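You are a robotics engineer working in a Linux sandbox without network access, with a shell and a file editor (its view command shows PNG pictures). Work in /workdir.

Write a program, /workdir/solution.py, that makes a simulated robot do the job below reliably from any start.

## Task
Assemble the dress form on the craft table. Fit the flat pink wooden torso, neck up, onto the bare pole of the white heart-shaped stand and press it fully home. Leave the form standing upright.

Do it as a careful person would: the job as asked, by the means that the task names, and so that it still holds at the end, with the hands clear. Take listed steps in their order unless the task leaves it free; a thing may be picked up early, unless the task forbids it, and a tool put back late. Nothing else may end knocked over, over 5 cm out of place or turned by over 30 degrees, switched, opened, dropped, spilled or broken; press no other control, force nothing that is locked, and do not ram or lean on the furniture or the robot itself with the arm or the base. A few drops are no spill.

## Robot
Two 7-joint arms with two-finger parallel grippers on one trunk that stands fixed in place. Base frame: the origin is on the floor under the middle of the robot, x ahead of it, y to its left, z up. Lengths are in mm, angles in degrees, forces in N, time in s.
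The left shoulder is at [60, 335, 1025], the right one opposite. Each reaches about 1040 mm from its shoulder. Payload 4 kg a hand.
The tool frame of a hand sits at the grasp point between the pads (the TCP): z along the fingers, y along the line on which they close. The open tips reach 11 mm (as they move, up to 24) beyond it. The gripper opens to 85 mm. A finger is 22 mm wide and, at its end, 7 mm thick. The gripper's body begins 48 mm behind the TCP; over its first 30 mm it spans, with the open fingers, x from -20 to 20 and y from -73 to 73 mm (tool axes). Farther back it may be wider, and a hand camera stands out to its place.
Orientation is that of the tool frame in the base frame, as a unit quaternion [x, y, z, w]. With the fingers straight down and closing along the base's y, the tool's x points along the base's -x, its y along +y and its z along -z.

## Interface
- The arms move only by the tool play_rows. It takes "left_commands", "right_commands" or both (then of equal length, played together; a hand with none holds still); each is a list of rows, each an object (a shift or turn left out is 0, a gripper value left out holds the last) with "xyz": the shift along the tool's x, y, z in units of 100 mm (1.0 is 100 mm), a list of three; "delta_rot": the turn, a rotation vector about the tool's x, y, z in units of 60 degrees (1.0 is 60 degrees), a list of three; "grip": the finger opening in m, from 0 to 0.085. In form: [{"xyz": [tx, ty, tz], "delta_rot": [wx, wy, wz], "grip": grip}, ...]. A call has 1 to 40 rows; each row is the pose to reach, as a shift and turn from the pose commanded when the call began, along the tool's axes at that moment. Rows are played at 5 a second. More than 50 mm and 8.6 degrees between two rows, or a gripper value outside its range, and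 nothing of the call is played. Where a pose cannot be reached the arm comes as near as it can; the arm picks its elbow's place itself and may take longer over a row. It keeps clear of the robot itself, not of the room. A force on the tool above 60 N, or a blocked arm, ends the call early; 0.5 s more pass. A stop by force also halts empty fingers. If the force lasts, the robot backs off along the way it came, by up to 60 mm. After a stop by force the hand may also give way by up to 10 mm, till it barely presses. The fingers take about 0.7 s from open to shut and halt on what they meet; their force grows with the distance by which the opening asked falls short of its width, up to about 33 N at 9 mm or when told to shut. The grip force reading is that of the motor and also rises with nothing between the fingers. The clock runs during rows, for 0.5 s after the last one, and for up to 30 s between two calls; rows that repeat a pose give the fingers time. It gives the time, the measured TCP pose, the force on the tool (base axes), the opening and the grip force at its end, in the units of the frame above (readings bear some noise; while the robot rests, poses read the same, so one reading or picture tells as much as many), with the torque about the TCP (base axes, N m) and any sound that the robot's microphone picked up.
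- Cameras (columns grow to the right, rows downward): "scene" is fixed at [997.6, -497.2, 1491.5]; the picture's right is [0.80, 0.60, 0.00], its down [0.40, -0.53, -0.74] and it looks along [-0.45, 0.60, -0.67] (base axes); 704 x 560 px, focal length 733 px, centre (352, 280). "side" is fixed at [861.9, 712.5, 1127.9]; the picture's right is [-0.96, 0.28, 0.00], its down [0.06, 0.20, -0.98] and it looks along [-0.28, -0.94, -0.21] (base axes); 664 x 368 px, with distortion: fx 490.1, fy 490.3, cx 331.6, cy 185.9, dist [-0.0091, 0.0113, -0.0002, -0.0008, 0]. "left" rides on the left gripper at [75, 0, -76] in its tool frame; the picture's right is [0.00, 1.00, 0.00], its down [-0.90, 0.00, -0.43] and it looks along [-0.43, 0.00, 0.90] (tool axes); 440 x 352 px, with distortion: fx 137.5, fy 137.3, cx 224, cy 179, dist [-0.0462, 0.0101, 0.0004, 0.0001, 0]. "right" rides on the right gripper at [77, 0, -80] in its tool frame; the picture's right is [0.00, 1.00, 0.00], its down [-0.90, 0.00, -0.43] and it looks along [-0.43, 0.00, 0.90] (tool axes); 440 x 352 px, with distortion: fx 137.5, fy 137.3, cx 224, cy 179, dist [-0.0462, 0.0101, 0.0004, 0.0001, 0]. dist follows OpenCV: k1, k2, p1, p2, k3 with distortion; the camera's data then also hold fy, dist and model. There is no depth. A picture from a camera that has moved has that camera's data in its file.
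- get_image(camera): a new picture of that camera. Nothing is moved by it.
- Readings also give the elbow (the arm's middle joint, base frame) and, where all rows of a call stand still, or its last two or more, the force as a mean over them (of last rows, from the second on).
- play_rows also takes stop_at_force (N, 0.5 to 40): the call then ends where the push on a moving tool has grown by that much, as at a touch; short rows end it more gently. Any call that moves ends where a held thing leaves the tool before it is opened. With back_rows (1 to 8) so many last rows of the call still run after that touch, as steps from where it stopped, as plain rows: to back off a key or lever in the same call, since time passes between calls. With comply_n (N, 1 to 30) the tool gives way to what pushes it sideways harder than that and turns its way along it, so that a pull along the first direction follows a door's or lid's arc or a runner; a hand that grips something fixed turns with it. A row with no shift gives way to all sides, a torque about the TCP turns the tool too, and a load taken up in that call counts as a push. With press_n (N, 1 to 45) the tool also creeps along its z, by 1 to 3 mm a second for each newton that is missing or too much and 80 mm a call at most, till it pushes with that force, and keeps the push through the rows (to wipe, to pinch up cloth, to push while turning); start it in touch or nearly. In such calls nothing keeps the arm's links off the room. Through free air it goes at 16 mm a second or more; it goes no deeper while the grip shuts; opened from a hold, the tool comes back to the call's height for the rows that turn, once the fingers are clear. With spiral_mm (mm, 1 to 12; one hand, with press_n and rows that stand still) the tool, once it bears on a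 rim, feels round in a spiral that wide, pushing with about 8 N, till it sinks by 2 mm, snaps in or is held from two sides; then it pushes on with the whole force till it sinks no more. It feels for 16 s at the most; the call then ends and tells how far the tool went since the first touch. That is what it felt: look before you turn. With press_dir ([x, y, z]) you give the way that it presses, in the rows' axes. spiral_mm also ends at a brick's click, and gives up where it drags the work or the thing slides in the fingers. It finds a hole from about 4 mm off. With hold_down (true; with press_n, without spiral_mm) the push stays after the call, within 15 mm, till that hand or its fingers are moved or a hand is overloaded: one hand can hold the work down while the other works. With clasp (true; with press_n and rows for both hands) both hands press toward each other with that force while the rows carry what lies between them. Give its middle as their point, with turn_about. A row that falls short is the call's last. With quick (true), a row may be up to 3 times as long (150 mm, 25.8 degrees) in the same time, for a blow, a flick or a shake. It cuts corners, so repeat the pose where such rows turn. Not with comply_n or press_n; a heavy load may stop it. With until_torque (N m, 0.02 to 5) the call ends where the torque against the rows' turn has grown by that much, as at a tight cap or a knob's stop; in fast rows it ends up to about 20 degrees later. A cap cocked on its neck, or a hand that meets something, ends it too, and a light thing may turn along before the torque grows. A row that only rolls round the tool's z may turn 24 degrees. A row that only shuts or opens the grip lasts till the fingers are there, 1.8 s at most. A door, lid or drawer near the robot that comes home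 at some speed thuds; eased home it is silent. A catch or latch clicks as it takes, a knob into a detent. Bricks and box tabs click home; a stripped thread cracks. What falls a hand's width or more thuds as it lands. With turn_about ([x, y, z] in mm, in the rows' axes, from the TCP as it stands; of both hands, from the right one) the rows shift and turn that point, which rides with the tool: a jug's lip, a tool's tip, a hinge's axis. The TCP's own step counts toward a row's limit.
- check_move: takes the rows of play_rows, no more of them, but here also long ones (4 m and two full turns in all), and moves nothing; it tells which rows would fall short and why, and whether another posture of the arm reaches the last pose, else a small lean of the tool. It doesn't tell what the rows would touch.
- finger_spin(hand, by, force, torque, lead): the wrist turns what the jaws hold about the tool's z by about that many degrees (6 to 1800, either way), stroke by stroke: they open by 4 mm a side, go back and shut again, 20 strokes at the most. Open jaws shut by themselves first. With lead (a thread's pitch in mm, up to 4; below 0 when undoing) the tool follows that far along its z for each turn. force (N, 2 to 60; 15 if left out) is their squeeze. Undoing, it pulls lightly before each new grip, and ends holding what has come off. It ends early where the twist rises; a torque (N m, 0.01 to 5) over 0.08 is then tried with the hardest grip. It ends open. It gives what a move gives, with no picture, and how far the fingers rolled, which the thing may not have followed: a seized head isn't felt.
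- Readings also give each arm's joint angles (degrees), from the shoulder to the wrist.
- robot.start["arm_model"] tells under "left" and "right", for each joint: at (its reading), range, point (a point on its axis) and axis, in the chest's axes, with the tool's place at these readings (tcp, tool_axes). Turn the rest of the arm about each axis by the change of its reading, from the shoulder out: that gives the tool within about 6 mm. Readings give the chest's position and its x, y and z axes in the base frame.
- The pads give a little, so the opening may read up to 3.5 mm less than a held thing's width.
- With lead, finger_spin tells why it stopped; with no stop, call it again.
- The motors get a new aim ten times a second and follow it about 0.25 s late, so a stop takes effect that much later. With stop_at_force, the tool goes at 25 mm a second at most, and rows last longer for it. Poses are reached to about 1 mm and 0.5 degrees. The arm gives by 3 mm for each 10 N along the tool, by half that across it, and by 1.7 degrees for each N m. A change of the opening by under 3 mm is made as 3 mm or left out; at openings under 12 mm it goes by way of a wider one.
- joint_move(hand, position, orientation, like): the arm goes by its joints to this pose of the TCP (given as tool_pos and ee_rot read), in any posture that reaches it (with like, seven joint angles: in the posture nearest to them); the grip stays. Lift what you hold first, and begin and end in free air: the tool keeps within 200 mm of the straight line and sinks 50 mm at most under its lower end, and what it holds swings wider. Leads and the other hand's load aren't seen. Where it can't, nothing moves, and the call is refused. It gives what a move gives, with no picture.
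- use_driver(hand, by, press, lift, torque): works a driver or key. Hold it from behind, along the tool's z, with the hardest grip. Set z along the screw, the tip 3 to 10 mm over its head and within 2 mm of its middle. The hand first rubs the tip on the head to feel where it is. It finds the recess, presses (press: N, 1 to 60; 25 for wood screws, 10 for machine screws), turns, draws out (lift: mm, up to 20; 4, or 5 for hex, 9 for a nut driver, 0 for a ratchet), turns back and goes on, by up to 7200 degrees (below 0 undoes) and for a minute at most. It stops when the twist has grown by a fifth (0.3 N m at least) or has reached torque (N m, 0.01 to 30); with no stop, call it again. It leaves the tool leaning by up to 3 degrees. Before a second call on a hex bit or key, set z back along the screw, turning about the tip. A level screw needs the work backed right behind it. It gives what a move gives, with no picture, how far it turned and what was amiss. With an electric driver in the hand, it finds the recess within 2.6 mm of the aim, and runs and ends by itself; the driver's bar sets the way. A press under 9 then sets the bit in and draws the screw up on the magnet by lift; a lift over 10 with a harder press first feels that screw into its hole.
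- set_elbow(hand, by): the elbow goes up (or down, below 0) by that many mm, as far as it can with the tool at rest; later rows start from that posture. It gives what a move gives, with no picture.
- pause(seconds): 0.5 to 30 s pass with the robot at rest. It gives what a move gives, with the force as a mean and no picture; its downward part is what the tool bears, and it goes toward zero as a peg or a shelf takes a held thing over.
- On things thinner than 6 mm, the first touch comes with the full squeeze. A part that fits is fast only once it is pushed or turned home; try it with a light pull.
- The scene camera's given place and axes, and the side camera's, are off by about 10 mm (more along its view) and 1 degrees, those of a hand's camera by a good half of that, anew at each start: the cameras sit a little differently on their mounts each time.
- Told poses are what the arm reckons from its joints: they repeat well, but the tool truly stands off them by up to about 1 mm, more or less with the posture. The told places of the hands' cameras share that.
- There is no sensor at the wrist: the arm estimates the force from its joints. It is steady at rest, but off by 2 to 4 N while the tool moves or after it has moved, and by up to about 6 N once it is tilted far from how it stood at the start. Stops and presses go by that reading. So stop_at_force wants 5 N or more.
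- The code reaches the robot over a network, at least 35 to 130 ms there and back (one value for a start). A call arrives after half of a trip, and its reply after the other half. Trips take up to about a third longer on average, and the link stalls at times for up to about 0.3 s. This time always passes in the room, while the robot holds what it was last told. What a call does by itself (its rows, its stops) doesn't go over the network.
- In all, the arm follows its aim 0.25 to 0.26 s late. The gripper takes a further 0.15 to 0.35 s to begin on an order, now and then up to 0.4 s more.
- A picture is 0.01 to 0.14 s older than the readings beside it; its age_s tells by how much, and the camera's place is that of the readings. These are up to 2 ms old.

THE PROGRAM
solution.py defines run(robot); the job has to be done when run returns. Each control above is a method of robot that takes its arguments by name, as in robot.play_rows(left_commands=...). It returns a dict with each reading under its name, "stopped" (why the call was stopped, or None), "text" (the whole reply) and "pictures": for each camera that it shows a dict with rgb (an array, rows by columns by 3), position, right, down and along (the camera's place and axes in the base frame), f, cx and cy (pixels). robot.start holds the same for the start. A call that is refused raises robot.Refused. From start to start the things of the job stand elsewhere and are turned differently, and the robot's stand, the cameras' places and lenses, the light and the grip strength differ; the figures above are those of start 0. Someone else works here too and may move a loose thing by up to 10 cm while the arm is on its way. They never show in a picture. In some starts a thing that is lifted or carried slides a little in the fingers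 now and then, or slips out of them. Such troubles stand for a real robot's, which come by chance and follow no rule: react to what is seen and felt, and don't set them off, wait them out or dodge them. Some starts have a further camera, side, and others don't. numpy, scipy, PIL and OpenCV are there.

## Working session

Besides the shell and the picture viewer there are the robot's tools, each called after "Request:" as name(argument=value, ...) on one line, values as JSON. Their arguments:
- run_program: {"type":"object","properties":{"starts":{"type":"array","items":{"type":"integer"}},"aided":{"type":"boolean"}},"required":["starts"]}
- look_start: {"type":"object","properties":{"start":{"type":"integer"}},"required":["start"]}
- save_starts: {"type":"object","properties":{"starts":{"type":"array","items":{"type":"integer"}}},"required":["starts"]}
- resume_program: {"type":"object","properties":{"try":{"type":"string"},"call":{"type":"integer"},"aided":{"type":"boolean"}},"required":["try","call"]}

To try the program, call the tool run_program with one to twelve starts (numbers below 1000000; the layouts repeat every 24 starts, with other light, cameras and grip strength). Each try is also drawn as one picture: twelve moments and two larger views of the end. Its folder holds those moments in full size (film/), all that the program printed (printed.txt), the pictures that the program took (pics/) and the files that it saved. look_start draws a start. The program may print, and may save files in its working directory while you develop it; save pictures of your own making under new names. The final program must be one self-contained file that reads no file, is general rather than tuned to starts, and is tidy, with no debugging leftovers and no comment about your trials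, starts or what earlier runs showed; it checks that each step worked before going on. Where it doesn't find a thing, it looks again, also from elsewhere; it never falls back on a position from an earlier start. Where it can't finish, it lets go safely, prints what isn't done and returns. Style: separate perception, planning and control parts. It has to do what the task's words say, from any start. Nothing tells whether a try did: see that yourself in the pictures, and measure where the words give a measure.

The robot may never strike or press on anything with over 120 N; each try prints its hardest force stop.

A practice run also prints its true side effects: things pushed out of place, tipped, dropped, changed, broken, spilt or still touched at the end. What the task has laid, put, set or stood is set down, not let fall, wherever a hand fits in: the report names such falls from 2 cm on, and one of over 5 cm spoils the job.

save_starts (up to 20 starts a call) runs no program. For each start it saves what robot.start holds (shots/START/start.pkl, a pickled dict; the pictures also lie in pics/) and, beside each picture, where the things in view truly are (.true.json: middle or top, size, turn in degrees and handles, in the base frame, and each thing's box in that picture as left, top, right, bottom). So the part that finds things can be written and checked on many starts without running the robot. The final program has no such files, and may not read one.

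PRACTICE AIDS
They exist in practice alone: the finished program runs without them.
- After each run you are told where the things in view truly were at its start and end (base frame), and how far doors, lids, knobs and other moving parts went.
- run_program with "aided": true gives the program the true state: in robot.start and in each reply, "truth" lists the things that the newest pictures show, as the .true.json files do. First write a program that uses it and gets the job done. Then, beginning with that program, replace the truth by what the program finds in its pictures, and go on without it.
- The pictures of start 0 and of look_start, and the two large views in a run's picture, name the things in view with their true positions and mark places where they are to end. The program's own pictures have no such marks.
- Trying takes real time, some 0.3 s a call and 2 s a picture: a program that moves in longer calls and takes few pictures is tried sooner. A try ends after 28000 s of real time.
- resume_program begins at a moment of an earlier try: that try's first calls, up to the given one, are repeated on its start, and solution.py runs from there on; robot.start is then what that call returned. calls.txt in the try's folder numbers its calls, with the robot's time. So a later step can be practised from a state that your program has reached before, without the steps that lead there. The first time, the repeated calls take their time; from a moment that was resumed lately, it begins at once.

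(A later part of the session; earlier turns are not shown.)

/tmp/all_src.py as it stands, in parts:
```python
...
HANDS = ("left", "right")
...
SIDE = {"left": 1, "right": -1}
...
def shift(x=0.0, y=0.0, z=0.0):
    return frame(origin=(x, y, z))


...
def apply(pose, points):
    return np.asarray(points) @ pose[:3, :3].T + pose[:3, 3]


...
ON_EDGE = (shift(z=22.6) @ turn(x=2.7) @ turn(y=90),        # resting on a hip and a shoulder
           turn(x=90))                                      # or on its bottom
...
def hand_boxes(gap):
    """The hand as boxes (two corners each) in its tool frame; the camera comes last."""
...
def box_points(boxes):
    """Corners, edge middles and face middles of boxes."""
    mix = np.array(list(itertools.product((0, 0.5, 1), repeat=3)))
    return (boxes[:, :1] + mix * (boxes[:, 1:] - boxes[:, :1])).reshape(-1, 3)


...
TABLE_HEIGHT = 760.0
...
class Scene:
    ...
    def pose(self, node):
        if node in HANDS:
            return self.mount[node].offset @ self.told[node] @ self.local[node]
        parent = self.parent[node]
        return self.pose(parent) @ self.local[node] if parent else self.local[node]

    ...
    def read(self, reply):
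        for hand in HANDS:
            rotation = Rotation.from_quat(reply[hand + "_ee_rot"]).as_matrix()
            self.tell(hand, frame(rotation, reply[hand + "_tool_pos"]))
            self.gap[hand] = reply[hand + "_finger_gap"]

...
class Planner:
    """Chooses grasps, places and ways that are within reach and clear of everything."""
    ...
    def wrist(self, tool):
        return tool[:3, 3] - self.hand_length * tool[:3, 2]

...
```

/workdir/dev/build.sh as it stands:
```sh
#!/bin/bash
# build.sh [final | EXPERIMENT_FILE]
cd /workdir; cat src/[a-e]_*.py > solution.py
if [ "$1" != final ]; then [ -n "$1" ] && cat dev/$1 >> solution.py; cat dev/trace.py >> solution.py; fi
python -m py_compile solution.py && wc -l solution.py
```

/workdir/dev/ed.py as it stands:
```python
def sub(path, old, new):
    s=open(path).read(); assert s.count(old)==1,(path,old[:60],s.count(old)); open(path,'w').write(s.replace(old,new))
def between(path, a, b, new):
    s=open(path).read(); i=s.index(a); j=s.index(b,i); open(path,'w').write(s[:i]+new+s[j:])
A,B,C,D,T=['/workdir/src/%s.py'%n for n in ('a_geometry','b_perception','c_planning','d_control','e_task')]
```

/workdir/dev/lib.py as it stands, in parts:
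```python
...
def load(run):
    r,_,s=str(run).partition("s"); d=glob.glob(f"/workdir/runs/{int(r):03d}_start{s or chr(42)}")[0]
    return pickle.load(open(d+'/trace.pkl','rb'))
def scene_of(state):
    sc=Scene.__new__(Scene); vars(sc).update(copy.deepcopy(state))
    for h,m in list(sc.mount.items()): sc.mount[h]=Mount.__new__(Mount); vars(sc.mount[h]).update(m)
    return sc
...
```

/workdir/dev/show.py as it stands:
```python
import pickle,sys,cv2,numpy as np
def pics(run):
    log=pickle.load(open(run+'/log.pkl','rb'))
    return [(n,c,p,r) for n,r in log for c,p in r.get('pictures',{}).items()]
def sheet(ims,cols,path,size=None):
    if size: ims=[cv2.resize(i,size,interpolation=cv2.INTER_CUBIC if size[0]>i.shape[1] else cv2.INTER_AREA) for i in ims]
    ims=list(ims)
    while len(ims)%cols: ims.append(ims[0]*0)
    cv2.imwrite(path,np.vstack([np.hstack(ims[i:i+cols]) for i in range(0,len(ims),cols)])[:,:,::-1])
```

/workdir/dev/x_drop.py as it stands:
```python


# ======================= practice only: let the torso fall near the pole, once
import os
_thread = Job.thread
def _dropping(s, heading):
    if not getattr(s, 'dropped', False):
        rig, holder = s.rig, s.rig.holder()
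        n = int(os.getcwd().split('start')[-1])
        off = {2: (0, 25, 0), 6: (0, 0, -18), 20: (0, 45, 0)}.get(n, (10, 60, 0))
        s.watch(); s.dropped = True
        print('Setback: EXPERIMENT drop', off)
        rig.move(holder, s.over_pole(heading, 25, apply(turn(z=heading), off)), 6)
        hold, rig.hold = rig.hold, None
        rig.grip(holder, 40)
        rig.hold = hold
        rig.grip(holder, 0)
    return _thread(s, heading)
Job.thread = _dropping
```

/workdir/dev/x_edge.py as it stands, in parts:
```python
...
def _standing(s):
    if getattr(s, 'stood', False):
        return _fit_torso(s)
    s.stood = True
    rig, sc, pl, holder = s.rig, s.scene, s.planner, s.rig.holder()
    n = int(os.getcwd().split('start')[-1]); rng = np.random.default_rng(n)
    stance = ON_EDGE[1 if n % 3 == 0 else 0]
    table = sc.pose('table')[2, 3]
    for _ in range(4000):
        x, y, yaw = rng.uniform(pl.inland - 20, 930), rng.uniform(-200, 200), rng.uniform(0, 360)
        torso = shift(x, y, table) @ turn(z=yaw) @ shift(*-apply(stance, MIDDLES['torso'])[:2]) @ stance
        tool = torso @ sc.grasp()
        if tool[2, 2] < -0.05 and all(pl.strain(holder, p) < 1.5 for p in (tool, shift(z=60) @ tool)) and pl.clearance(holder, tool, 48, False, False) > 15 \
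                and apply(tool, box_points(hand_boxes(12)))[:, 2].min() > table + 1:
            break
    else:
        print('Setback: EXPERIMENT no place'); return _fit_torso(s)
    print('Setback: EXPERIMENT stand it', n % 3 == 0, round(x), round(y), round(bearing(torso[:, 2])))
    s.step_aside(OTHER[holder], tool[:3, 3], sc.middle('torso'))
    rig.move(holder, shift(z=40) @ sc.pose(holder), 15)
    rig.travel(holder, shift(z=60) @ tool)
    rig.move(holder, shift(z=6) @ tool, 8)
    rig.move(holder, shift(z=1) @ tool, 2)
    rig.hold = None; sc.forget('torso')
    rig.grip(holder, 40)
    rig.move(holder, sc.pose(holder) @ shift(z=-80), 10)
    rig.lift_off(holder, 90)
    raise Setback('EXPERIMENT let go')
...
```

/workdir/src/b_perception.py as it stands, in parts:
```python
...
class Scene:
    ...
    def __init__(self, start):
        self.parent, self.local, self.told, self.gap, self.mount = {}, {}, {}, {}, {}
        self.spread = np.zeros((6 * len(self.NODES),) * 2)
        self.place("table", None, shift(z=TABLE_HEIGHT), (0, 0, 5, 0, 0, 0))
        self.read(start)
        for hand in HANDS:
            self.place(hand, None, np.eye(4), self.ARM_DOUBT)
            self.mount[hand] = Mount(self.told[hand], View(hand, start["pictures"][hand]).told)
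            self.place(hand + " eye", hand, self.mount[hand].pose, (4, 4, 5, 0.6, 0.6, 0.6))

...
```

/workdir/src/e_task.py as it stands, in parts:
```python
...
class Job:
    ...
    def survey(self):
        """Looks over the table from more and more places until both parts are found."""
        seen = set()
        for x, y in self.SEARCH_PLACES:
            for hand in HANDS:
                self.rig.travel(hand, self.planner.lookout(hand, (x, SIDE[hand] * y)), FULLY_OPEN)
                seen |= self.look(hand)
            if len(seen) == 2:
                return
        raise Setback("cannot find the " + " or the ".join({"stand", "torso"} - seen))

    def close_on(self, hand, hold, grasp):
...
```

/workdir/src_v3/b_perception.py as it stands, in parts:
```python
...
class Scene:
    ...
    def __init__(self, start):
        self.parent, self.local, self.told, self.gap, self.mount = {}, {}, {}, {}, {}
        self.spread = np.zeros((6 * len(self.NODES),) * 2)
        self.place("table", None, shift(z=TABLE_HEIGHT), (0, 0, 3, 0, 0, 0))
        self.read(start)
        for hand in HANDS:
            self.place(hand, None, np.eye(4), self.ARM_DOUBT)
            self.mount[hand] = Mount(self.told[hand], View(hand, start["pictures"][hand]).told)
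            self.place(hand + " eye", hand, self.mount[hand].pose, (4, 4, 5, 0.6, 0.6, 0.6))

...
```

```bash
cd /workdir/dev; sed -n '/>> pass_over/,$p' ../runs/035_start12/trace.txt | grep -v "spot \|stand 0\." | sed -n 1,48p | cut -c1-190; python - <<'E'
from lib import *
for run,n in (('35s12',56),('35s6',55)):
    log,fits=load(run)
    sc=scene_of([f for f in fits if f[0]<n][-1][5]); sc.read(log[n][2])
    T=sc.pose('right'); print(run,'dip',np.degrees(np.arcsin(-T[2,2])),'table',sc.pose('table')[2,3],'lowest',apply(T,box_points(hand_boxes(12)))[:,2].min(),'torso bottom',sc.pose('torso')[:3,3],sc.mount['right'].pose[:3,3], log[n][2]['right_ft_torque'],log[n][2]['right_wrist_force'], log[n-2][2]['right_ft_torque'],log[n-2][2]['right_wrist_force'])
E
```

```text
>> pass_over [] t41.0
>> step_aside ['right'] t41.0
   #37 t42.9 play_ left x5 [790.4, 133.1, 870.6] F [1.7, 1.3, -0.7] gap 47.6 43.9 q [18, 61, 10, 40, -10, 64, 4]  
        truth heart [883.0, -84.0, 812.0] -84.0 0
        truth pink  [757.0, 141.0, 854.0] -105.0 90
      fit 17 #38 left torso 0.99 [756.86 140.51 853.27] yaw 74.8 moved [ 0.08  0.11  1.35 -0.    0.56 -0.08] left table 759.5
   #40 t47.5 play_ right x19 [701.6, -57.3, 971.0] F [0.3, 0.2, 2.0] gap 48.4 0.1 q [-8, 40, -36, 104, 0, -13, 62]  
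   #41 t52.0 play_ right x20 [674.3, 64.9, 911.6] F [0.8, 0.8, 3.6] gap 48.4 0.1 q [-21, 112, -92, 103, 11, -31, 12]  
        truth heart [883.0, -84.0, 812.0] -84.0 0
        truth pink  [757.0, 141.0, 853.0] -105.0 90
      fit 18 #42 right torso 0.93 [756.97 141.03 854.41] yaw 74.6 moved [ 0.21 -0.24  0.98  0.46  0.04 -0.08] left table 759.8
   #44 t53.3 play_ right x3 [681.5, 74.0, 856.9] F [-1.5, -1.1, 3.2] gap 48.4 0.0 q [-20, 118, -90, 98, 18, -28, 10]  
   #45 t55.8 play_ right x10 [740.5, 141.5, 856.2] F [-2.7, -0.9, 1.8] gap 48.4 0.0 q [-7, 116, -96, 80, 20, -22, 6]  
   #46 t58.5 play_ right x2 [739.8, 141.6, 855.4] F [-2.3, 0.7, 3.3] gap 12.0 43.3 q [-7, 116, -97, 80, 20, -22, 6]  
   #47 t60.0 play_ left x2 [789.9, 132.7, 870.5] F [1.2, 1.3, 0.0] gap 85.3 0.1 q [18, 60, 10, 41, -10, 64, 4]  
   #48 t61.8 play_ left x6 [771.0, 137.4, 938.1] F [0.7, 0.7, 0.8] gap 85.3 0.1 q [18, 54, 10, 42, -9, 69, 4]  
        truth heart [883.0, -84.0, 812.0] -84.0 0
        truth pink  [757.0, 140.0, 856.0] -105.0 89
      fit 20 #49 left torso 0.98 [757.31 140.21 855.43] yaw 74.9 moved [ 0.37  0.65  0.17 -0.08 -0.02  0.25] right table 759.8
>> fit_torso [] t61.8
Setback: EXPERIMENT stand it True 792 179 -22
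>> step_aside ['left'] t61.8
   #51 t65.7 play_ left x15 [581.4, 398.2, 948.6] F [0.5, 0.9, -1.1] gap 85.3 0.1 q [-36, 21, -32, 127, -28, -12, 37]  
   #52 t68.0 play_ right x5 [740.1, 141.4, 895.4] F [-0.5, 0.0, 2.1] gap 12.0 43.8 q [-8, 110, -94, 83, 15, -25, 6]  
   #54 t72.3 play_ right x18 [792.1, 175.0, 895.0] F [-1.7, -1.6, 1.2] gap 12.0 43.9 q [13, 72, -26, 47, -53, 31, -84]  
   #55 t74.6 play_ right x9 [793.3, 174.6, 842.1] F [-1.6, 0.2, 5.4] gap 12.0 44.1 q [12, 78, -29, 46, -54, 30, -78]  
   #56 t76.4 play_ right x6 [793.3, 174.6, 842.1] F [-2.9, -2.9, 10.1] gap 12.0 44.2 q [12, 78, -29, 46, -55, 30, -78]  
<< SETBACK fit_torso the right hand did not get where it was sent
Setback: the right hand did not get where it was sent
>> fit_torso [] t76.4
>> present [] t76.4
>> step_aside ['left'] t76.4
   #58 t77.4 play_ left x2 [616.0, 400.5, 948.9] F [1.6, 1.8, 0.0] gap 85.3 0.2 q [-30, 24, -25, 121, -30, -9, 39]  
   #59 t80.1 play_ right x11 [792.8, 174.9, 954.6] F [-0.4, -1.5, 0.6] gap 12.0 43.7 q [14, 67, -22, 45, -52, 35, -92]  
<< SETBACK present the right hand did not get where it was sent
<< SETBACK fit_torso the right hand did not get where it was sent
Setback: the right hand did not get where it was sent
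>> put_back [] t80.1
   #60 t81.9 play_ right x6 [792.7, 174.9, 979.5] F [-1.7, -0.7, 1.2] gap 12.0 43.3 q [15, 65, -21, 44, -51, 37, -95]  
>> step_aside ['left'] t81.9
   #62 t83.1 play_ left x3 [553.0, 400.2, 948.0] F [0.9, 1.5, -1.2] gap 85.3 0.0 q [-41, 19, -36, 131, -24, -13, 34]  
   #64 t87.7 play_ right x20 [730.7, 85.2, 859.3] F [-2.0, 1.0, 2.9] gap 12.0 44.1 q [47, 57, 22, 63, -5, 30, -72]  
>> release [] t87.7
   #65 t94.8 play_ right x40 [754.6, 72.2, 793.6] F [-3.8, -0.3, 3.6] gap 12.0 44.0 q [44, 63, 20, 62, -6, 25, -70]  stopped in row 33 (right hand): the force on the tool changed by as much 
   #66 t96.1 play_ right x2 [754.2, 72.0, 793.4] F [-2.0, -1.2, 1.7] gap 25.5 0.0 q [44, 63, 20, 61, -6, 26, -70]  
   #67 t99.5 play_ right x14 [709.3, 62.9, 869.2] F [0.2, -0.5, 1.8] gap 25.5 0.1 q [48, 52, 22, 71, -5, 28, -70]  
>> fetch [] t99.5
>> survey [] t99.5
35s12 dip 25.095280107448296 table 759.7831030477237 lowest 780.8731048263029 torso bottom [793.54 178.53 767.7 ] [ 77.05  -0.07 -79.73] [-0.04, 0.34, -0.31] [-2.9, -2.9, 10.1] [-0.13, 0.17, -0.41] [-1.7, -1.6, 1.2]
35s6 dip 24.38739815201059 table 759.8521751970917 lowest 771.1367382150454 torso bottom [ 781.46 -178.88  760.23] [ 76.9   -0.07 -79.76] [0.21, 0.14, -0.03] [1.1, -1.1, 1.7] [0.2, 0.33, 0.04] [1.1, -1.1, 1.5]
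```

```bash
cd /workdir/dev; python - <<'E'
from ed import *
sub(T,'''        """Looks over the table from more and more places until both parts are found."""
        seen = set()
        for x, y in self.SEARCH_PLACES:
            for hand in HANDS:
''','''        """Looks over the table from more and more places until both parts are found.

        The hand that is more in the other's way goes first.
        """
        outward = {hand: SIDE[hand] * self.planner.wrist(self.scene.pose(hand))[1]
                   for hand in HANDS}
        seen = set()
        for x, y in self.SEARCH_PLACES:
            for hand in sorted(HANDS, key=outward.get):
''')
sub(B,'shift(z=TABLE_HEIGHT), (0, 0, 5, 0, 0, 0))','shift(z=TABLE_HEIGHT), (0, 0, 3, 0, 0, 0))')
sub('x_edge.py',"    stance = ON_EDGE","    if n % 6 == 3: Planner.regrasp = lambda self: None\n    stance = ON_EDGE")
E
cat > x_mix.py <<'E'
E
cd ..; dev/build.sh x_edge.py
```

```text
1678 solution.py
```

Request:
run_program(starts=[3,6,15,21], aided=true)

```text
start 3: the program ran to its end; ended at 216 s after 170 calls; force stops 0; side effects: none; picture: runs/036_start3/film.png
truly, at the start (base frame, mm): heart-shaped stand middle [833.0, -148.0, 812.0], turned -3.0 degrees
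truly, at the end (base frame, mm): heart-shaped stand middle [832.0, -149.0, 812.0], turned -3.0 degrees; pink torso middle [833.0, -147.0, 909.0], turned -146.0 degrees; white paper rose middle [1056.0, -131.0, 772.0], turned 135.0 degrees; white paper rose middle [1055.0, -179.0, 772.0], turned -127.0 degrees; green rose tray middle [1080.0, -155.0, 767.0], turned -90.0 degrees; white paper rose middle [1105.0, -131.0, 772.0], turned -171.0 degrees; white paper rose middle [1104.0, -179.0, 772.0], turned -9.0 degrees; small craft tongs middle [1132.0, -230.0, 766.0], turned 0.0 degrees; pink paper rose middle [1180.0, -130.0, 772.0], turned 18.0 degrees; pink paper rose middle [1180.0, -180.0, 772.0], turned -136.0 degrees
truly, parts that move: glue gun trigger turns from 0 (shut) to 20 (open) degrees: -0 at the start, -0 to -0 on the way, -0 at the end; glue stick in the gun slides from 0 (shut) to 52 (open) mm: 0 at the start, 0 to 0 on the way, 0 at the end; glue gun switch slides from 0 (shut) to 7 (open) mm: -0 at the start, -0 to -0 on the way, -0 at the end
Setback: EXPERIMENT stand it True 902 151 -53
Setback: EXPERIMENT let go
The dress form is assembled. misses 6

start 6: the program ran to its end; ended at 152 s after 116 calls; force stops 0; side effects: none; picture: runs/036_start6/film.png
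truly, at the start (base frame, mm): heart-shaped stand middle [814.0, -28.0, 812.0], turned 94.0 degrees
truly, at the end (base frame, mm): heart-shaped stand middle [812.0, -27.0, 812.0], turned 94.0 degrees; pink torso middle [810.0, -27.0, 909.0], turned 134.0 degrees; white paper rose middle [1005.0, -129.0, 772.0], turned -127.0 degrees; white paper rose middle [1006.0, -81.0, 772.0], turned 135.0 degrees; green rose tray middle [1030.0, -105.0, 767.0], turned -90.0 degrees; white paper rose middle [1054.0, -129.0, 772.0], turned -9.0 degrees; white paper rose middle [1055.0, -81.0, 772.0], turned -171.0 degrees; small craft tongs middle [1082.0, -180.0, 766.0], turned 0.0 degrees; pink paper rose middle [1130.0, -130.0, 772.0], turned -136.0 degrees; pink paper rose middle [1130.0, -80.0, 772.0], turned 18.0 degrees; silicone mat middle [1095.0, -280.0, 761.0], turned -90.0 degrees; glue gun middle [1102.0, -280.0, 809.0], turned 180.0 degrees; glue gun trigger middle [1122.0, -280.0, 795.0], turned to -0.0 degrees (shut 0.0, open 20.0); pink rose tray middle [1155.0, -105.0, 767.0], turned -90.0 degrees; glue gun switch middle [1144.0, -280.0, 859.0], slid to -0.0 (shut 0.0, open 7.0)
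truly, parts that move: glue gun trigger turns from 0 (shut) to 20 (open) degrees: -0 at the start, -0 to -0 on the way, -0 at the end; glue gun switch slides from 0 (shut) to 7 (open) mm: -0 at the start, -0 to -0 on the way, -0 at the end
Setback: EXPERIMENT stand it True 778 -179 -144
Setback: EXPERIMENT let go
The dress form is assembled. misses 0

start 15: the program ran to its end; ended at 209 s after 163 calls; force stops 0; side effects: none; picture: runs/036_start15/film.png
truly, at the start (base frame, mm): heart-shaped stand middle [955.0, -233.0, 812.0], turned 53.0 degrees
truly, at the end (base frame, mm): heart-shaped stand middle [954.0, -234.0, 812.0], turned 53.0 degrees; pink torso middle [952.0, -232.0, 909.0], turned -143.0 degrees; white paper rose middle [1056.0, -81.0, 772.0], turned 135.0 degrees; white paper rose middle [1055.0, -129.0, 772.0], turned -127.0 degrees; green rose tray middle [1080.0, -105.0, 767.0], turned -90.0 degrees; white paper rose middle [1105.0, -81.0, 772.0], turned -171.0 degrees; white paper rose middle [1104.0, -129.0, 772.0], turned -9.0 degrees; small craft tongs middle [1132.0, -180.0, 766.0], turned 0.0 degrees; pink paper rose middle [1180.0, -80.0, 772.0], turned 18.0 degrees; pink paper rose middle [1180.0, -130.0, 772.0], turned -136.0 degrees; glue gun middle [1152.0, -280.0, 809.0], turned 180.0 degrees; glue gun trigger middle [1172.0, -280.0, 795.0], turned to -0.0 degrees (shut 0.0, open 20.0); silicone mat middle [1145.0, -280.0, 761.0], turned -90.0 degrees; pink rose tray middle [1205.0, -105.0, 767.0], turned -90.0 degrees; glue stick in the gun middle [1230.0, -280.0, 851.0], slid to 0.0 (shut 0.0, open 52.0); pink paper rose middle [1229.0, -81.0, 772.0], turned -88.0 degrees
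truly, parts that move: glue gun trigger turns from 0 (shut) to 20 (open) degrees: -0 at the start, -0 to -0 on the way, -0 at the end; glue stick in the gun slides from 0 (shut) to 52 (open) mm: 0 at the start, 0 to 0 on the way, 0 at the end; heat tool switch slides from 0 (shut) to 7 (open) mm: 0 at the start, 0 to 0 on the way, 0 at the end
Setback: the torso slipped out of the fingers
Setback: the torso slipped out of the fingers
Setback: EXPERIMENT stand it True 807 29 -37
Setback: EXPERIMENT let go
The dress form is assembled. misses 0

start 21: the program ran to its end; ended at 246 s after 174 calls; force stops 0; side effects: none; picture: runs/036_start21/film.png
truly, at the start (base frame, mm): heart-shaped stand middle [908.0, 56.0, 812.0], turned -12.0 degrees; pink torso middle [773.0, 130.0, 766.0], turned -90.0 degrees
truly, at the end (base frame, mm): heart-shaped stand middle [810.0, 74.0, 812.0], turned -7.0 degrees; pink torso middle [810.0, 76.0, 909.0], turned 141.0 degrees; white paper rose middle [1006.0, -81.0, 772.0], turned 135.0 degrees; white paper rose middle [1005.0, -129.0, 772.0], turned -127.0 degrees; green rose tray middle [1030.0, -105.0, 767.0], turned -90.0 degrees; white paper rose middle [1055.0, -81.0, 772.0], turned -171.0 degrees; white paper rose middle [1054.0, -129.0, 772.0], turned -9.0 degrees; small craft tongs middle [1082.0, -180.0, 766.0], turned 0.0 degrees; pink paper rose middle [1130.0, -80.0, 772.0], turned 18.0 degrees; pink paper rose middle [1130.0, -130.0, 772.0], turned -136.0 degrees; pink rose tray middle [1155.0, -105.0, 767.0], turned -90.0 degrees
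truly, parts that move: glue gun trigger turns from 0 (shut) to 20 (open) degrees: -0 at the start, -0 to -0 on the way, -0 at the end; glue gun switch slides from 0 (shut) to 7 (open) mm: -0 at the start, -0 to -0 on the way, -0 at the end
Setback: EXPERIMENT stand it True 771 52 -97
Setback: EXPERIMENT let go
Setback: the stand is not where it was
The dress form is assembled. misses 0
```

```bash
cd /workdir; python - <<'E'
s=open('dev/x_drop.py').read()
s=s.replace("off = {2: (0, 25, 0), 6: (0, 0, -18), 20: (0, 45, 0)}.get(n, (10, 60, 0))","rng = np.random.default_rng(n); off = np.round([rng.uniform(-70, 15), rng.uniform(-45, 45), 0])")
open('dev/x_drop.py','w').write(s)
E
dev/build.sh x_drop.py
```

```text
1662 solution.py
```

Request:
run_program(starts=[1,4,7,8,11,13,17,18], aided=true)

```text
start 1: the program ran to its end; ended at 184 s after 140 calls; force stops 0; side effects: none; picture: runs/037_start1/film.png
truly, at the start (base frame, mm): heart-shaped stand middle [845.0, -83.0, 812.0], turned 59.0 degrees
truly, at the end (base frame, mm): heart-shaped stand middle [843.0, -82.0, 812.0], turned 59.0 degrees; pink torso middle [841.0, -81.0, 909.0], turned 132.0 degrees; white paper rose middle [1055.0, -79.0, 772.0], turned -127.0 degrees; white paper rose middle [1056.0, -31.0, 772.0], turned 135.0 degrees; green rose tray middle [1080.0, -55.0, 767.0], turned -90.0 degrees; white paper rose middle [1104.0, -79.0, 772.0], turned -9.0 degrees; small craft tongs middle [1132.0, -130.0, 766.0], turned 0.0 degrees; white paper rose middle [1105.0, -31.0, 772.0], turned -171.0 degrees; silicone mat middle [1145.0, -230.0, 761.0], turned -90.0 degrees; glue gun middle [1152.0, -230.0, 809.0], turned 180.0 degrees; glue gun trigger middle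 [1172.0, -230.0, 795.0], turned to -0.0 degrees (shut 0.0, open 20.0); glue gun switch middle [1194.0, -230.0, 859.0], slid to -0.0 (shut 0.0, open 7.0); pink paper rose middle [1180.0, -80.0, 772.0], turned -136.0 degrees
truly, parts that move: glue gun switch slides from 0 (shut) to 7 (open) mm: -0 at the start, -0 to -0 on the way, -0 at the end; glue gun trigger turns from 0 (shut) to 20 (open) degrees: -0 at the start, -0 to -0 on the way, -0 at the end; glue stick in the gun slides from 0 (shut) to 52 (open) mm: 0 at the start, 0 to 0 on the way, 0 at the end
Setback: EXPERIMENT drop [-26.  41.   0.]
Setback: the torso slipped out of the fingers
The dress form is assembled. misses 2

start 4: the program ran to its end; ended at 119 s after 96 calls; force stops 0; side effects: none; picture: runs/037_start4/film.png
truly, at the start (base frame, mm): heart-shaped stand middle [934.0, -27.0, 812.0], turned -124.0 degrees
truly, at the end (base frame, mm): heart-shaped stand middle [917.0, -35.0, 812.0], turned -124.0 degrees
truly, parts that move: glue gun trigger turns from 0 (shut) to 20 (open) degrees: -0 at the start, -0 to -0 on the way, -0 at the end; glue stick in the gun slides from 0 (shut) to 52 (open) mm: 0 at the start, 0 to 0 on the way, 0 at the end; glue gun switch slides from 0 (shut) to 7 (open) mm: -0 at the start, -0 to -0 on the way, -0 at the end
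Setback: EXPERIMENT drop [10.  1.  0.]
Setback: the torso slipped out of the fingers
Setback: the torso is out of reach
Setback: the torso is out of reach
Setback: the torso is out of reach
Setback: the torso is out of reach
Not done: the torso is not pressed home on the stand's pole. misses 0

start 7: the program ran to its end; ended at 291 s after 225 calls; force stops 0; side effects: stand was pushed out of place; picture: runs/037_start7/film.png
truly, at the start (base frame, mm): heart-shaped stand middle [918.0, -176.0, 812.0], turned -139.0 degrees
truly, at the end (base frame, mm): heart-shaped stand middle [743.0, -108.0, 812.0], turned -142.0 degrees; pink torso middle [744.0, -110.0, 909.0], turned -142.0 degrees; white paper rose middle [1006.0, -131.0, 772.0], turned 135.0 degrees; white paper rose middle [1005.0, -179.0, 772.0], turned -127.0 degrees; green rose tray middle [1030.0, -155.0, 767.0], turned -90.0 degrees; white paper rose middle [1055.0, -131.0, 772.0], turned -171.0 degrees; white paper rose middle [1054.0, -179.0, 772.0], turned -9.0 degrees
truly, parts that move: glue gun switch slides from 0 (shut) to 7 (open) mm: -0 at the start, -0 to -0 on the way, -0 at the end; glue gun trigger turns from 0 (shut) to 20 (open) degrees: -0 at the start, -0 to -0 on the way, -0 at the end; glue stick in the gun slides from 0 (shut) to 52 (open) mm: 0 at the start, 0 to 0 on the way, 0 at the end; heat tool switch slides from 0 (shut) to 7 (open) mm: 0 at the start, 0 to 0 on the way, 0 at the end
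Setback: the stand is not where it was
Setback: EXPERIMENT drop [-17.  36.   0.]
Setback: the torso slipped out of the fingers
Setback: the left arm finds no way
The dress form is assembled. misses 1

start 8: the program ran to its end; ended at 181 s after 144 calls; force stops 0; side effects: torso pink on the floor; picture: runs/037_start8/film.png
truly, at the start (base frame, mm): heart-shaped stand middle [721.0, -13.0, 812.0], turned -60.0 degrees
truly, at the end (base frame, mm): heart-shaped stand middle [721.0, -13.0, 812.0], turned -60.0 degrees
truly, parts that move: glue gun trigger turns from 0 (shut) to 20 (open) degrees: -0 at the start, -0 to -0 on the way, -0 at the end; glue stick in the gun slides from 0 (shut) to 52 (open) mm: 0 at the start, 0 to 0 on the way, 0 at the end; glue gun switch slides from 0 (shut) to 7 (open) mm: -0 at the start, -0 to -0 on the way, -0 at the end
Setback: EXPERIMENT drop [-42.  44.   0.]
Setback: the torso slipped out of the fingers
Setback: cannot find the torso
Setback: cannot find the torso
Setback: cannot find the torso
Setback: cannot find the torso
Not done: the torso is not pressed home on the stand's pole. misses 0

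start 11: the program ran to its end; ended at 170 s after 140 calls; force stops 0; side effects: none; picture: runs/037_start11/film.png
truly, at the start (base frame, mm): heart-shaped stand middle [833.0, -75.0, 812.0], turned 27.0 degrees
truly, at the end (base frame, mm): heart-shaped stand middle [883.0, 8.0, 812.0], turned 44.0 degrees; pink torso middle [881.0, 10.0, 909.0], turned 138.0 degrees; white paper rose middle [1056.0, -81.0, 772.0], turned 135.0 degrees; white paper rose middle [1055.0, -129.0, 772.0], turned -127.0 degrees; green rose tray middle [1080.0, -105.0, 767.0], turned -90.0 degrees; white paper rose middle [1105.0, -81.0, 772.0], turned -171.0 degrees; white paper rose middle [1104.0, -129.0, 772.0], turned -9.0 degrees; small craft tongs middle [1132.0, -180.0, 766.0], turned 0.0 degrees; pink paper rose middle [1180.0, -80.0, 772.0], turned 18.0 degrees; pink paper rose middle [1180.0, -130.0, 772.0], turned -136.0 degrees; silicone mat middle [1145.0, -280.0, 761.0], turned -90.0 degrees; pink rose tray middle [1205.0, -105.0, 767.0], turned -90.0 degrees; glue gun middle [1152.0, -280.0, 809.0], turned 180.0 degrees; glue gun trigger middle [1172.0, -280.0, 795.0], turned to -0.0 degrees (shut 0.0, open 20.0); pink paper rose middle [1229.0, -81.0, 772.0], turned -88.0 degrees
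truly, parts that move: glue gun trigger turns from 0 (shut) to 20 (open) degrees: -0 at the start, -0 to -0 on the way, -0 at the end; glue gun switch slides from 0 (shut) to 7 (open) mm: -0 at the start, -0 to -0 on the way, -0 at the end; glue stick in the gun slides from 0 (shut) to 52 (open) mm: 0 at the start, 0 to 0 on the way, 0 at the end
Setback: the stand is not where it was
Setback: EXPERIMENT drop [-59.  -0.   0.]
Setback: the torso slipped out of the fingers
The dress form is assembled. misses 1

start 13: the program ran to its end; ended at 94 s after 72 calls; force stops 0; side effects: none; picture: runs/037_start13/film.png
truly, at the start (base frame, mm): heart-shaped stand middle [782.0, 27.0, 812.0], turned -98.0 degrees; pink torso middle [723.0, 130.0, 766.0], turned -90.0 degrees
truly, at the end (base frame, mm): heart-shaped stand middle [782.0, 27.0, 812.0], turned -98.0 degrees; pink torso middle [813.0, 32.0, 775.0], turned -135.0 degrees; white paper rose middle [955.0, -129.0, 772.0], turned -127.0 degrees; white paper rose middle [956.0, -81.0, 772.0], turned 135.0 degrees
truly, parts that move: glue gun trigger turns from 0 (shut) to 20 (open) degrees: -0 at the start, -0 to -0 on the way, -0 at the end; glue gun switch slides from 0 (shut) to 7 (open) mm: -0 at the start, -0 to -0 on the way, -0 at the end
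Setback: EXPERIMENT drop [ 4. 32.  0.]
Setback: the torso slipped out of the fingers
Setback: the torso is out of reach
Setback: the torso is out of reach
Setback: the torso is out of reach
Setback: the torso is out of reach
Not done: the torso is not pressed home on the stand's pole. misses 0

start 17: the program ran to its end; ended at 380 s after 282 calls; force stops 0; side effects: form pearl tipped; form rose was pushed out of place; form pearl was pushed out of place; kraft sheet was pushed out of place; picture: runs/037_start17/film.png
truly, at the start (base frame, mm): heart-shaped stand middle [873.0, 5.0, 812.0], turned 103.0 degrees
truly, at the end (base frame, mm): heart-shaped stand middle [840.0, 0.0, 812.0], turned 127.0 degrees; pearl-trimmed dress form middle [937.0, 323.0, 780.0], turned -14.0 degrees; peach-rose dress form middle [971.0, 239.0, 779.0], turned -101.0 degrees
truly, parts that move: glue gun trigger turns from 0 (shut) to 20 (open) degrees: -0 at the start, -0 to -0 on the way, -0 at the end; glue gun switch slides from 0 (shut) to 7 (open) mm: -0 at the start, -0 to -0 on the way, -0 at the end
Setback: cannot find the stand
Setback: cannot find the stand
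Setback: cannot find the stand
Setback: cannot find the stand
Setback: cannot find the stand
Setback: cannot find the stand
Setback: cannot find the stand
Not done: the torso is not pressed home on the stand's pole. misses 0

start 18: the program ran to its end; ended at 166 s after 131 calls; force stops 0; side effects: torso pink on the floor; picture: runs/037_start18/film.png
truly, at the start (base frame, mm): heart-shaped stand middle [766.0, -76.0, 812.0], turned 69.0 degrees
truly, at the end (base frame, mm): heart-shaped stand middle [746.0, -168.0, 812.0], turned 72.0 degrees
truly, parts that move: glue gun trigger turns from 0 (shut) to 20 (open) degrees: -0 at the start, -0 to -0 on the way, -0 at the end; glue gun switch slides from 0 (shut) to 7 (open) mm: -0 at the start, -0 to -0 on the way, -0 at the end; glue stick in the gun slides from 0 (shut) to 52 (open) mm: 0 at the start, 0 to 0 on the way, 0 at the end
Setback: the stand is not where it was
Setback: EXPERIMENT drop [-36.  20.   0.]
Setback: the torso slipped out of the fingers
Setback: cannot find the torso
Setback: cannot find the torso
Setback: cannot find the torso
Not done: the torso is not pressed home on the stand's pole. misses 0
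```

```bash
cd /workdir; grep -v 'torso 0\.[0-5].*moved \[0\. 0\. 0\. 0' runs/037_start17/trace.txt | cut -c1-230 | head -75
```

```text
>> fetch [] t0.0
>> survey [] t0.0
   #2 t3.1 play_ right x12 [725.8, -178.7, 1029.4] F [-2.8, -0.8, 0.0] gap 85.2 0.1 q [6, 34, -15, 72, 18, 47, 160]  
        truth heart [873.0, 5.0, 812.0] 103.0 0
        truth pink  [723.0, 130.0, 766.0] -90.0 90
      spot right stand [(869.0, 11.0, -0.44), (752.0, 140.0, 0.01), (950.0, -136.0, -0.17), (971.0, -65.0, -0.19), (687.0, 138.0, 0.1)]
      fit 0 #3 right stand 0.86 [866.8    8.17 760.93] yaw 104.3 moved [-1.99  2.72  0.93  0.   -0.   -3.74] table table 760.9
      spot right torso [(714.0, 132.0, 0.13), (980.0, -136.0, -0.24), (938.0, -102.0, -0.27), (988.0, -320.0, 0.11), (966.0, -70.0, -0.25)]
      fit 1 #3 right torso 0.97 [714.39 130.   767.75] yaw 90.9 moved [-1.11 -0.72  0.83  0.    0.    0.91] table table 761.7
      fit 3 #3 right torso 0.61 [ 949.68 -102.3   766.67] yaw -6.6 moved [16.38  2.   -0.25  0.   -0.    5.4 ] table table 760.7
   #5 t7.9 play_ left x11 [727.4, 176.8, 1029.4] F [-2.5, 0.2, -1.6] gap 85.2 0.0 q [1, 35, -25, 71, 27, 49, 155]  
        truth heart [873.0, 5.0, 812.0] 103.0 0
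        truth pink  [723.0, 130.0, 766.0] -90.0 90
      fit 15 #6 left stand 0.75 [867.5    7.11 760.92] yaw 103.9 moved [-1.2  -0.42 -0.01  0.    0.   -0.33] table table 760.9
      spot left torso [(722.0, 130.0, 0.15), (1057.0, -432.0, 0.32), (958.0, -128.0, -0.14), (958.0, -60.0, -0.11), (977.0, -88.0, -0.08)]
      fit 16 #6 left torso 1.00 [722.38 130.82 765.7 ] yaw 89.9 moved [ 0.74 -0.72 -1.22  0.01  0.   -0.07] table table 759.7
>> pick ['left'] t7.9
>> step_aside ['right'] t7.9
   #8 t13.2 play_ left x18 [734.8, 146.9, 940.3] F [-1.8, 0.5, 0.1] gap 64.4 0.1 q [18, 47, 3, 57, 1, 60, 49]  
   #9 t16.0 play_ left x11 [738.7, 129.2, 891.6] F [-1.2, -0.1, -1.2] gap 64.4 0.1 q [23, 56, 16, 46, -11, 69, -12]  
        truth heart [873.0, 5.0, 812.0] 103.0 0
        truth pink  [723.0, 130.0, 766.0] -90.0 90
      fit 17 #10 left stand 0.94 [870.26   5.91 760.3 ] yaw 103.5 moved [-0.41 -0.38  0.56  0.    0.   -0.1 ] table table 760.3
      fit 18 #10 left torso 0.98 [723.57 131.09 766.45] yaw 89.6 moved [ 0.41  0.1   0.22  0.   -0.   -0.05] table table 760.5
   #12 t17.4 play_ left x3 [752.4, 129.9, 823.7] F [-2.6, -1.5, -0.7] gap 64.4 0.1 q [22, 62, 15, 47, -12, 63, -12]  
        truth heart [873.0, 5.0, 812.0] 103.0 0
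        truth pink  [723.0, 130.0, 766.0] -90.0 90
      fit 19 #13 left stand 0.85 [871.13   5.66 760.48] yaw 103.4 moved [-0.55 -0.62 -0.03 -0.01 -0.01 -0.16] table table 760.4
      fit 20 #13 left torso 1.00 [723.58 131.05 766.37] yaw 89.7 moved [ 0.07  0.04 -0.03 -0.01  0.01 -0.07] table table 760.4
   #14 t18.6 play_ left x3 [757.9, 129.9, 798.2] F [-3.1, 0.9, 0.2] gap 64.4 0.0 q [22, 64, 15, 46, -12, 61, -11]  
   #15 t21.6 play_ left x11 [758.6, 129.6, 780.5] F [-2.5, -0.8, 2.2] gap 64.4 0.5 q [22, 66, 14, 46, -12, 60, -12]  stopped in row 11 (left hand): the force on the tool changed by as much as was asked; the 
   #16 t22.5 play_ left x2 [760.3, 130.1, 783.6] F [-0.7, 0.8, -0.7] gap 64.4 0.1 q [22, 66, 15, 45, -12, 60, -11]  
   #17 t24.6 play_ left x2 [760.1, 130.3, 784.2] F [-0.3, 1.6, 0.9] gap 47.6 27.2 q [22, 65, 14, 46, -12, 60, -11]  
   #18 t26.2 play_ left x5 [760.8, 130.2, 813.9] F [-2.0, -0.9, -1.8] gap 47.6 27.1 q [22, 64, 15, 44, -11, 63, -11]  
>> pass_over [] t26.2
>> step_aside ['right'] t26.2
   #20 t28.1 play_ left x5 [767.1, 169.9, 870.8] F [-1.5, 1.2, -1.3] gap 47.6 27.0 q [16, 60, 10, 42, -10, 69, 7]  
        truth heart [873.0, 5.0, 812.0] 103.0 0
        truth pink  [731.0, 179.0, 853.0] -104.0 90
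      fit 21 #21 left stand 0.90 [870.74   5.67 760.78] yaw 103.3 moved [ 0.12 -0.08  0.01  0.   -0.01  0.02] table table 760.7
      fit 22 #21 left torso 1.00 [732.18 180.29 854.01] yaw 75.4 moved [ 0.36 -0.02  0.86  0.07  0.59  0.45] left table 760.7
   #23 t32.8 play_ right x19 [687.0, -37.6, 970.7] F [-3.7, 1.2, 0.1] gap 48.4 0.1 q [-10, 43, -45, 105, -24, -17, 89]  
   #24 t37.3 play_ right x20 [648.5, 104.6, 913.6] F [-4.0, 0.7, -0.5] gap 48.4 0.1 q [-14, 116, -96, 104, 9, -38, 19]  
        truth heart [873.0, 5.0, 812.0] 103.0 0
        truth pink  [731.0, 179.0, 853.0] -104.0 90
      fit 23 #25 right torso 0.95 [732.13 179.91 853.37] yaw 75.4 moved [-0.09  0.13  0.46 -0.64 -0.28  0.06] left table 760.7
   #27 t38.7 play_ right x3 [655.3, 112.1, 853.7] F [-3.8, 0.3, -0.3] gap 48.4 0.1 q [-15, 118, -89, 98, 24, -32, 6]  
   #28 t41.2 play_ right x10 [712.9, 180.1, 854.3] F [-3.1, 0.6, 0.0] gap 48.0 0.1 q [-4, 113, -90, 81, 29, -28, -7]  
   #29 t43.0 play_ right x2 [712.8, 180.0, 853.8] F [-3.5, 1.1, 0.0] gap 12.4 27.2 q [-4, 113, -90, 81, 29, -28, -7]  
   #30 t44.4 play_ left x2 [766.9, 169.8, 870.6] F [-2.0, 0.7, 0.3] gap 85.2 0.1 q [16, 60, 10, 42, -10, 69, 7]  
   #31 t46.2 play_ left x6 [754.2, 172.5, 939.8] F [-2.0, -0.6, -1.2] gap 85.2 0.1 q [16, 55, 10, 40, -9, 76, 6]  
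        truth heart [873.0, 5.0, 812.0] 103.0 0
        truth pink  [732.0, 179.0, 854.0] -104.0 90
      fit 24 #32 left stand 0.91 [871.02   5.83 760.76] yaw 103.5 moved [ 0.08 -0.03  0.    0.01 -0.    0.08] table table 760.7
      fit 25 #32 left torso 1.00 [731.9  180.09 854.17] yaw 75.5 moved [ 0.4   0.68  0.06  0.1   0.03 -0.06] right table 760.5
>> fit_torso [] t46.2
>> present [] t46.2
>> step_aside ['left'] t46.2
   #34 t50.6 play_ left x14 [555.5, 400.3, 948.7] F [-1.0, 1.0, 2.1] gap 85.2 0.1 q [-48, 22, -45, 131, -38, -15, 49]  
   #35 t53.1 play_ right x10 [713.4, 180.5, 963.2] F [-4.0, 0.1, -1.2] gap 12.0 27.0 q [-4, 97, -87, 86, 13, -32, -6]  
   #37 t57.5 play_ right x18 [866.2, 2.3, 964.2] F [-3.8, 0.6, -0.3] gap 12.0 26.7 q [-13, 81, -84, 64, -83, -25, -19]  
   #39 t60.6 play_ left x12 [789.2, 94.4, 931.9] F [-2.4, -0.9, -0.2] gap 85.2 0.0 q [-30, 74, -67, 87, 3, -4, 68]  
        truth heart [873.0, 5.0, 812.0] 103.0 0
        truth pink  [870.0, 4.0, 946.0] -137.0 0
      fit 26 #40 left stand 0.84 [870.99   5.68 760.67] yaw 103.2 moved [-0.21  0.11  0.14 -0.01  0.   -0.31] table table 760.6
   #41 t62.9 play_ left x8 [832.2, 44.9, 838.5] F [-1.5, -3.1, -1.4] gap 85.2 0.0 q [-21, 87, -67, 74, 8, -3, 71]  
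>> thread [np.float64(42.8310507375157)] t62.9
        truth heart [873.0, 5.0, 812.0] 103.0 0
        truth pink  [870.0, 4.0, 946.0] -137.0 0
        truth heart [873.0, 5.0, 812.0] 103.0 0
        truth pink  [870.0, 4.0, 946.0] -137.0 0
      fit 27 #42 left stand 0.79 [870.9    5.79 760.83] yaw 102.9 moved [ 0.13  0.06  0.16 -0.   -0.   -0.31] table table 760.7
      fit 28 #42 left torso 0.81 [869.8    4.93 946.72] yaw 42.7 moved [ 0.1   0.83 -0.03  0.04 -0.1   0.32] right table 760.8
      fit 29 #43 right stand 0.88 [870.91   5.77 760.73] yaw 103.5 moved [-0.23  0.02 -0.14 -0.    0.01  0.5 ] table table 760.7
      fit 30 #43 right torso 1.00 [869.65   4.95 946.17] yaw 42.7 moved [ 0.   -0.53 -0.18  0.05  0.07  0.04] right table 760.6
```

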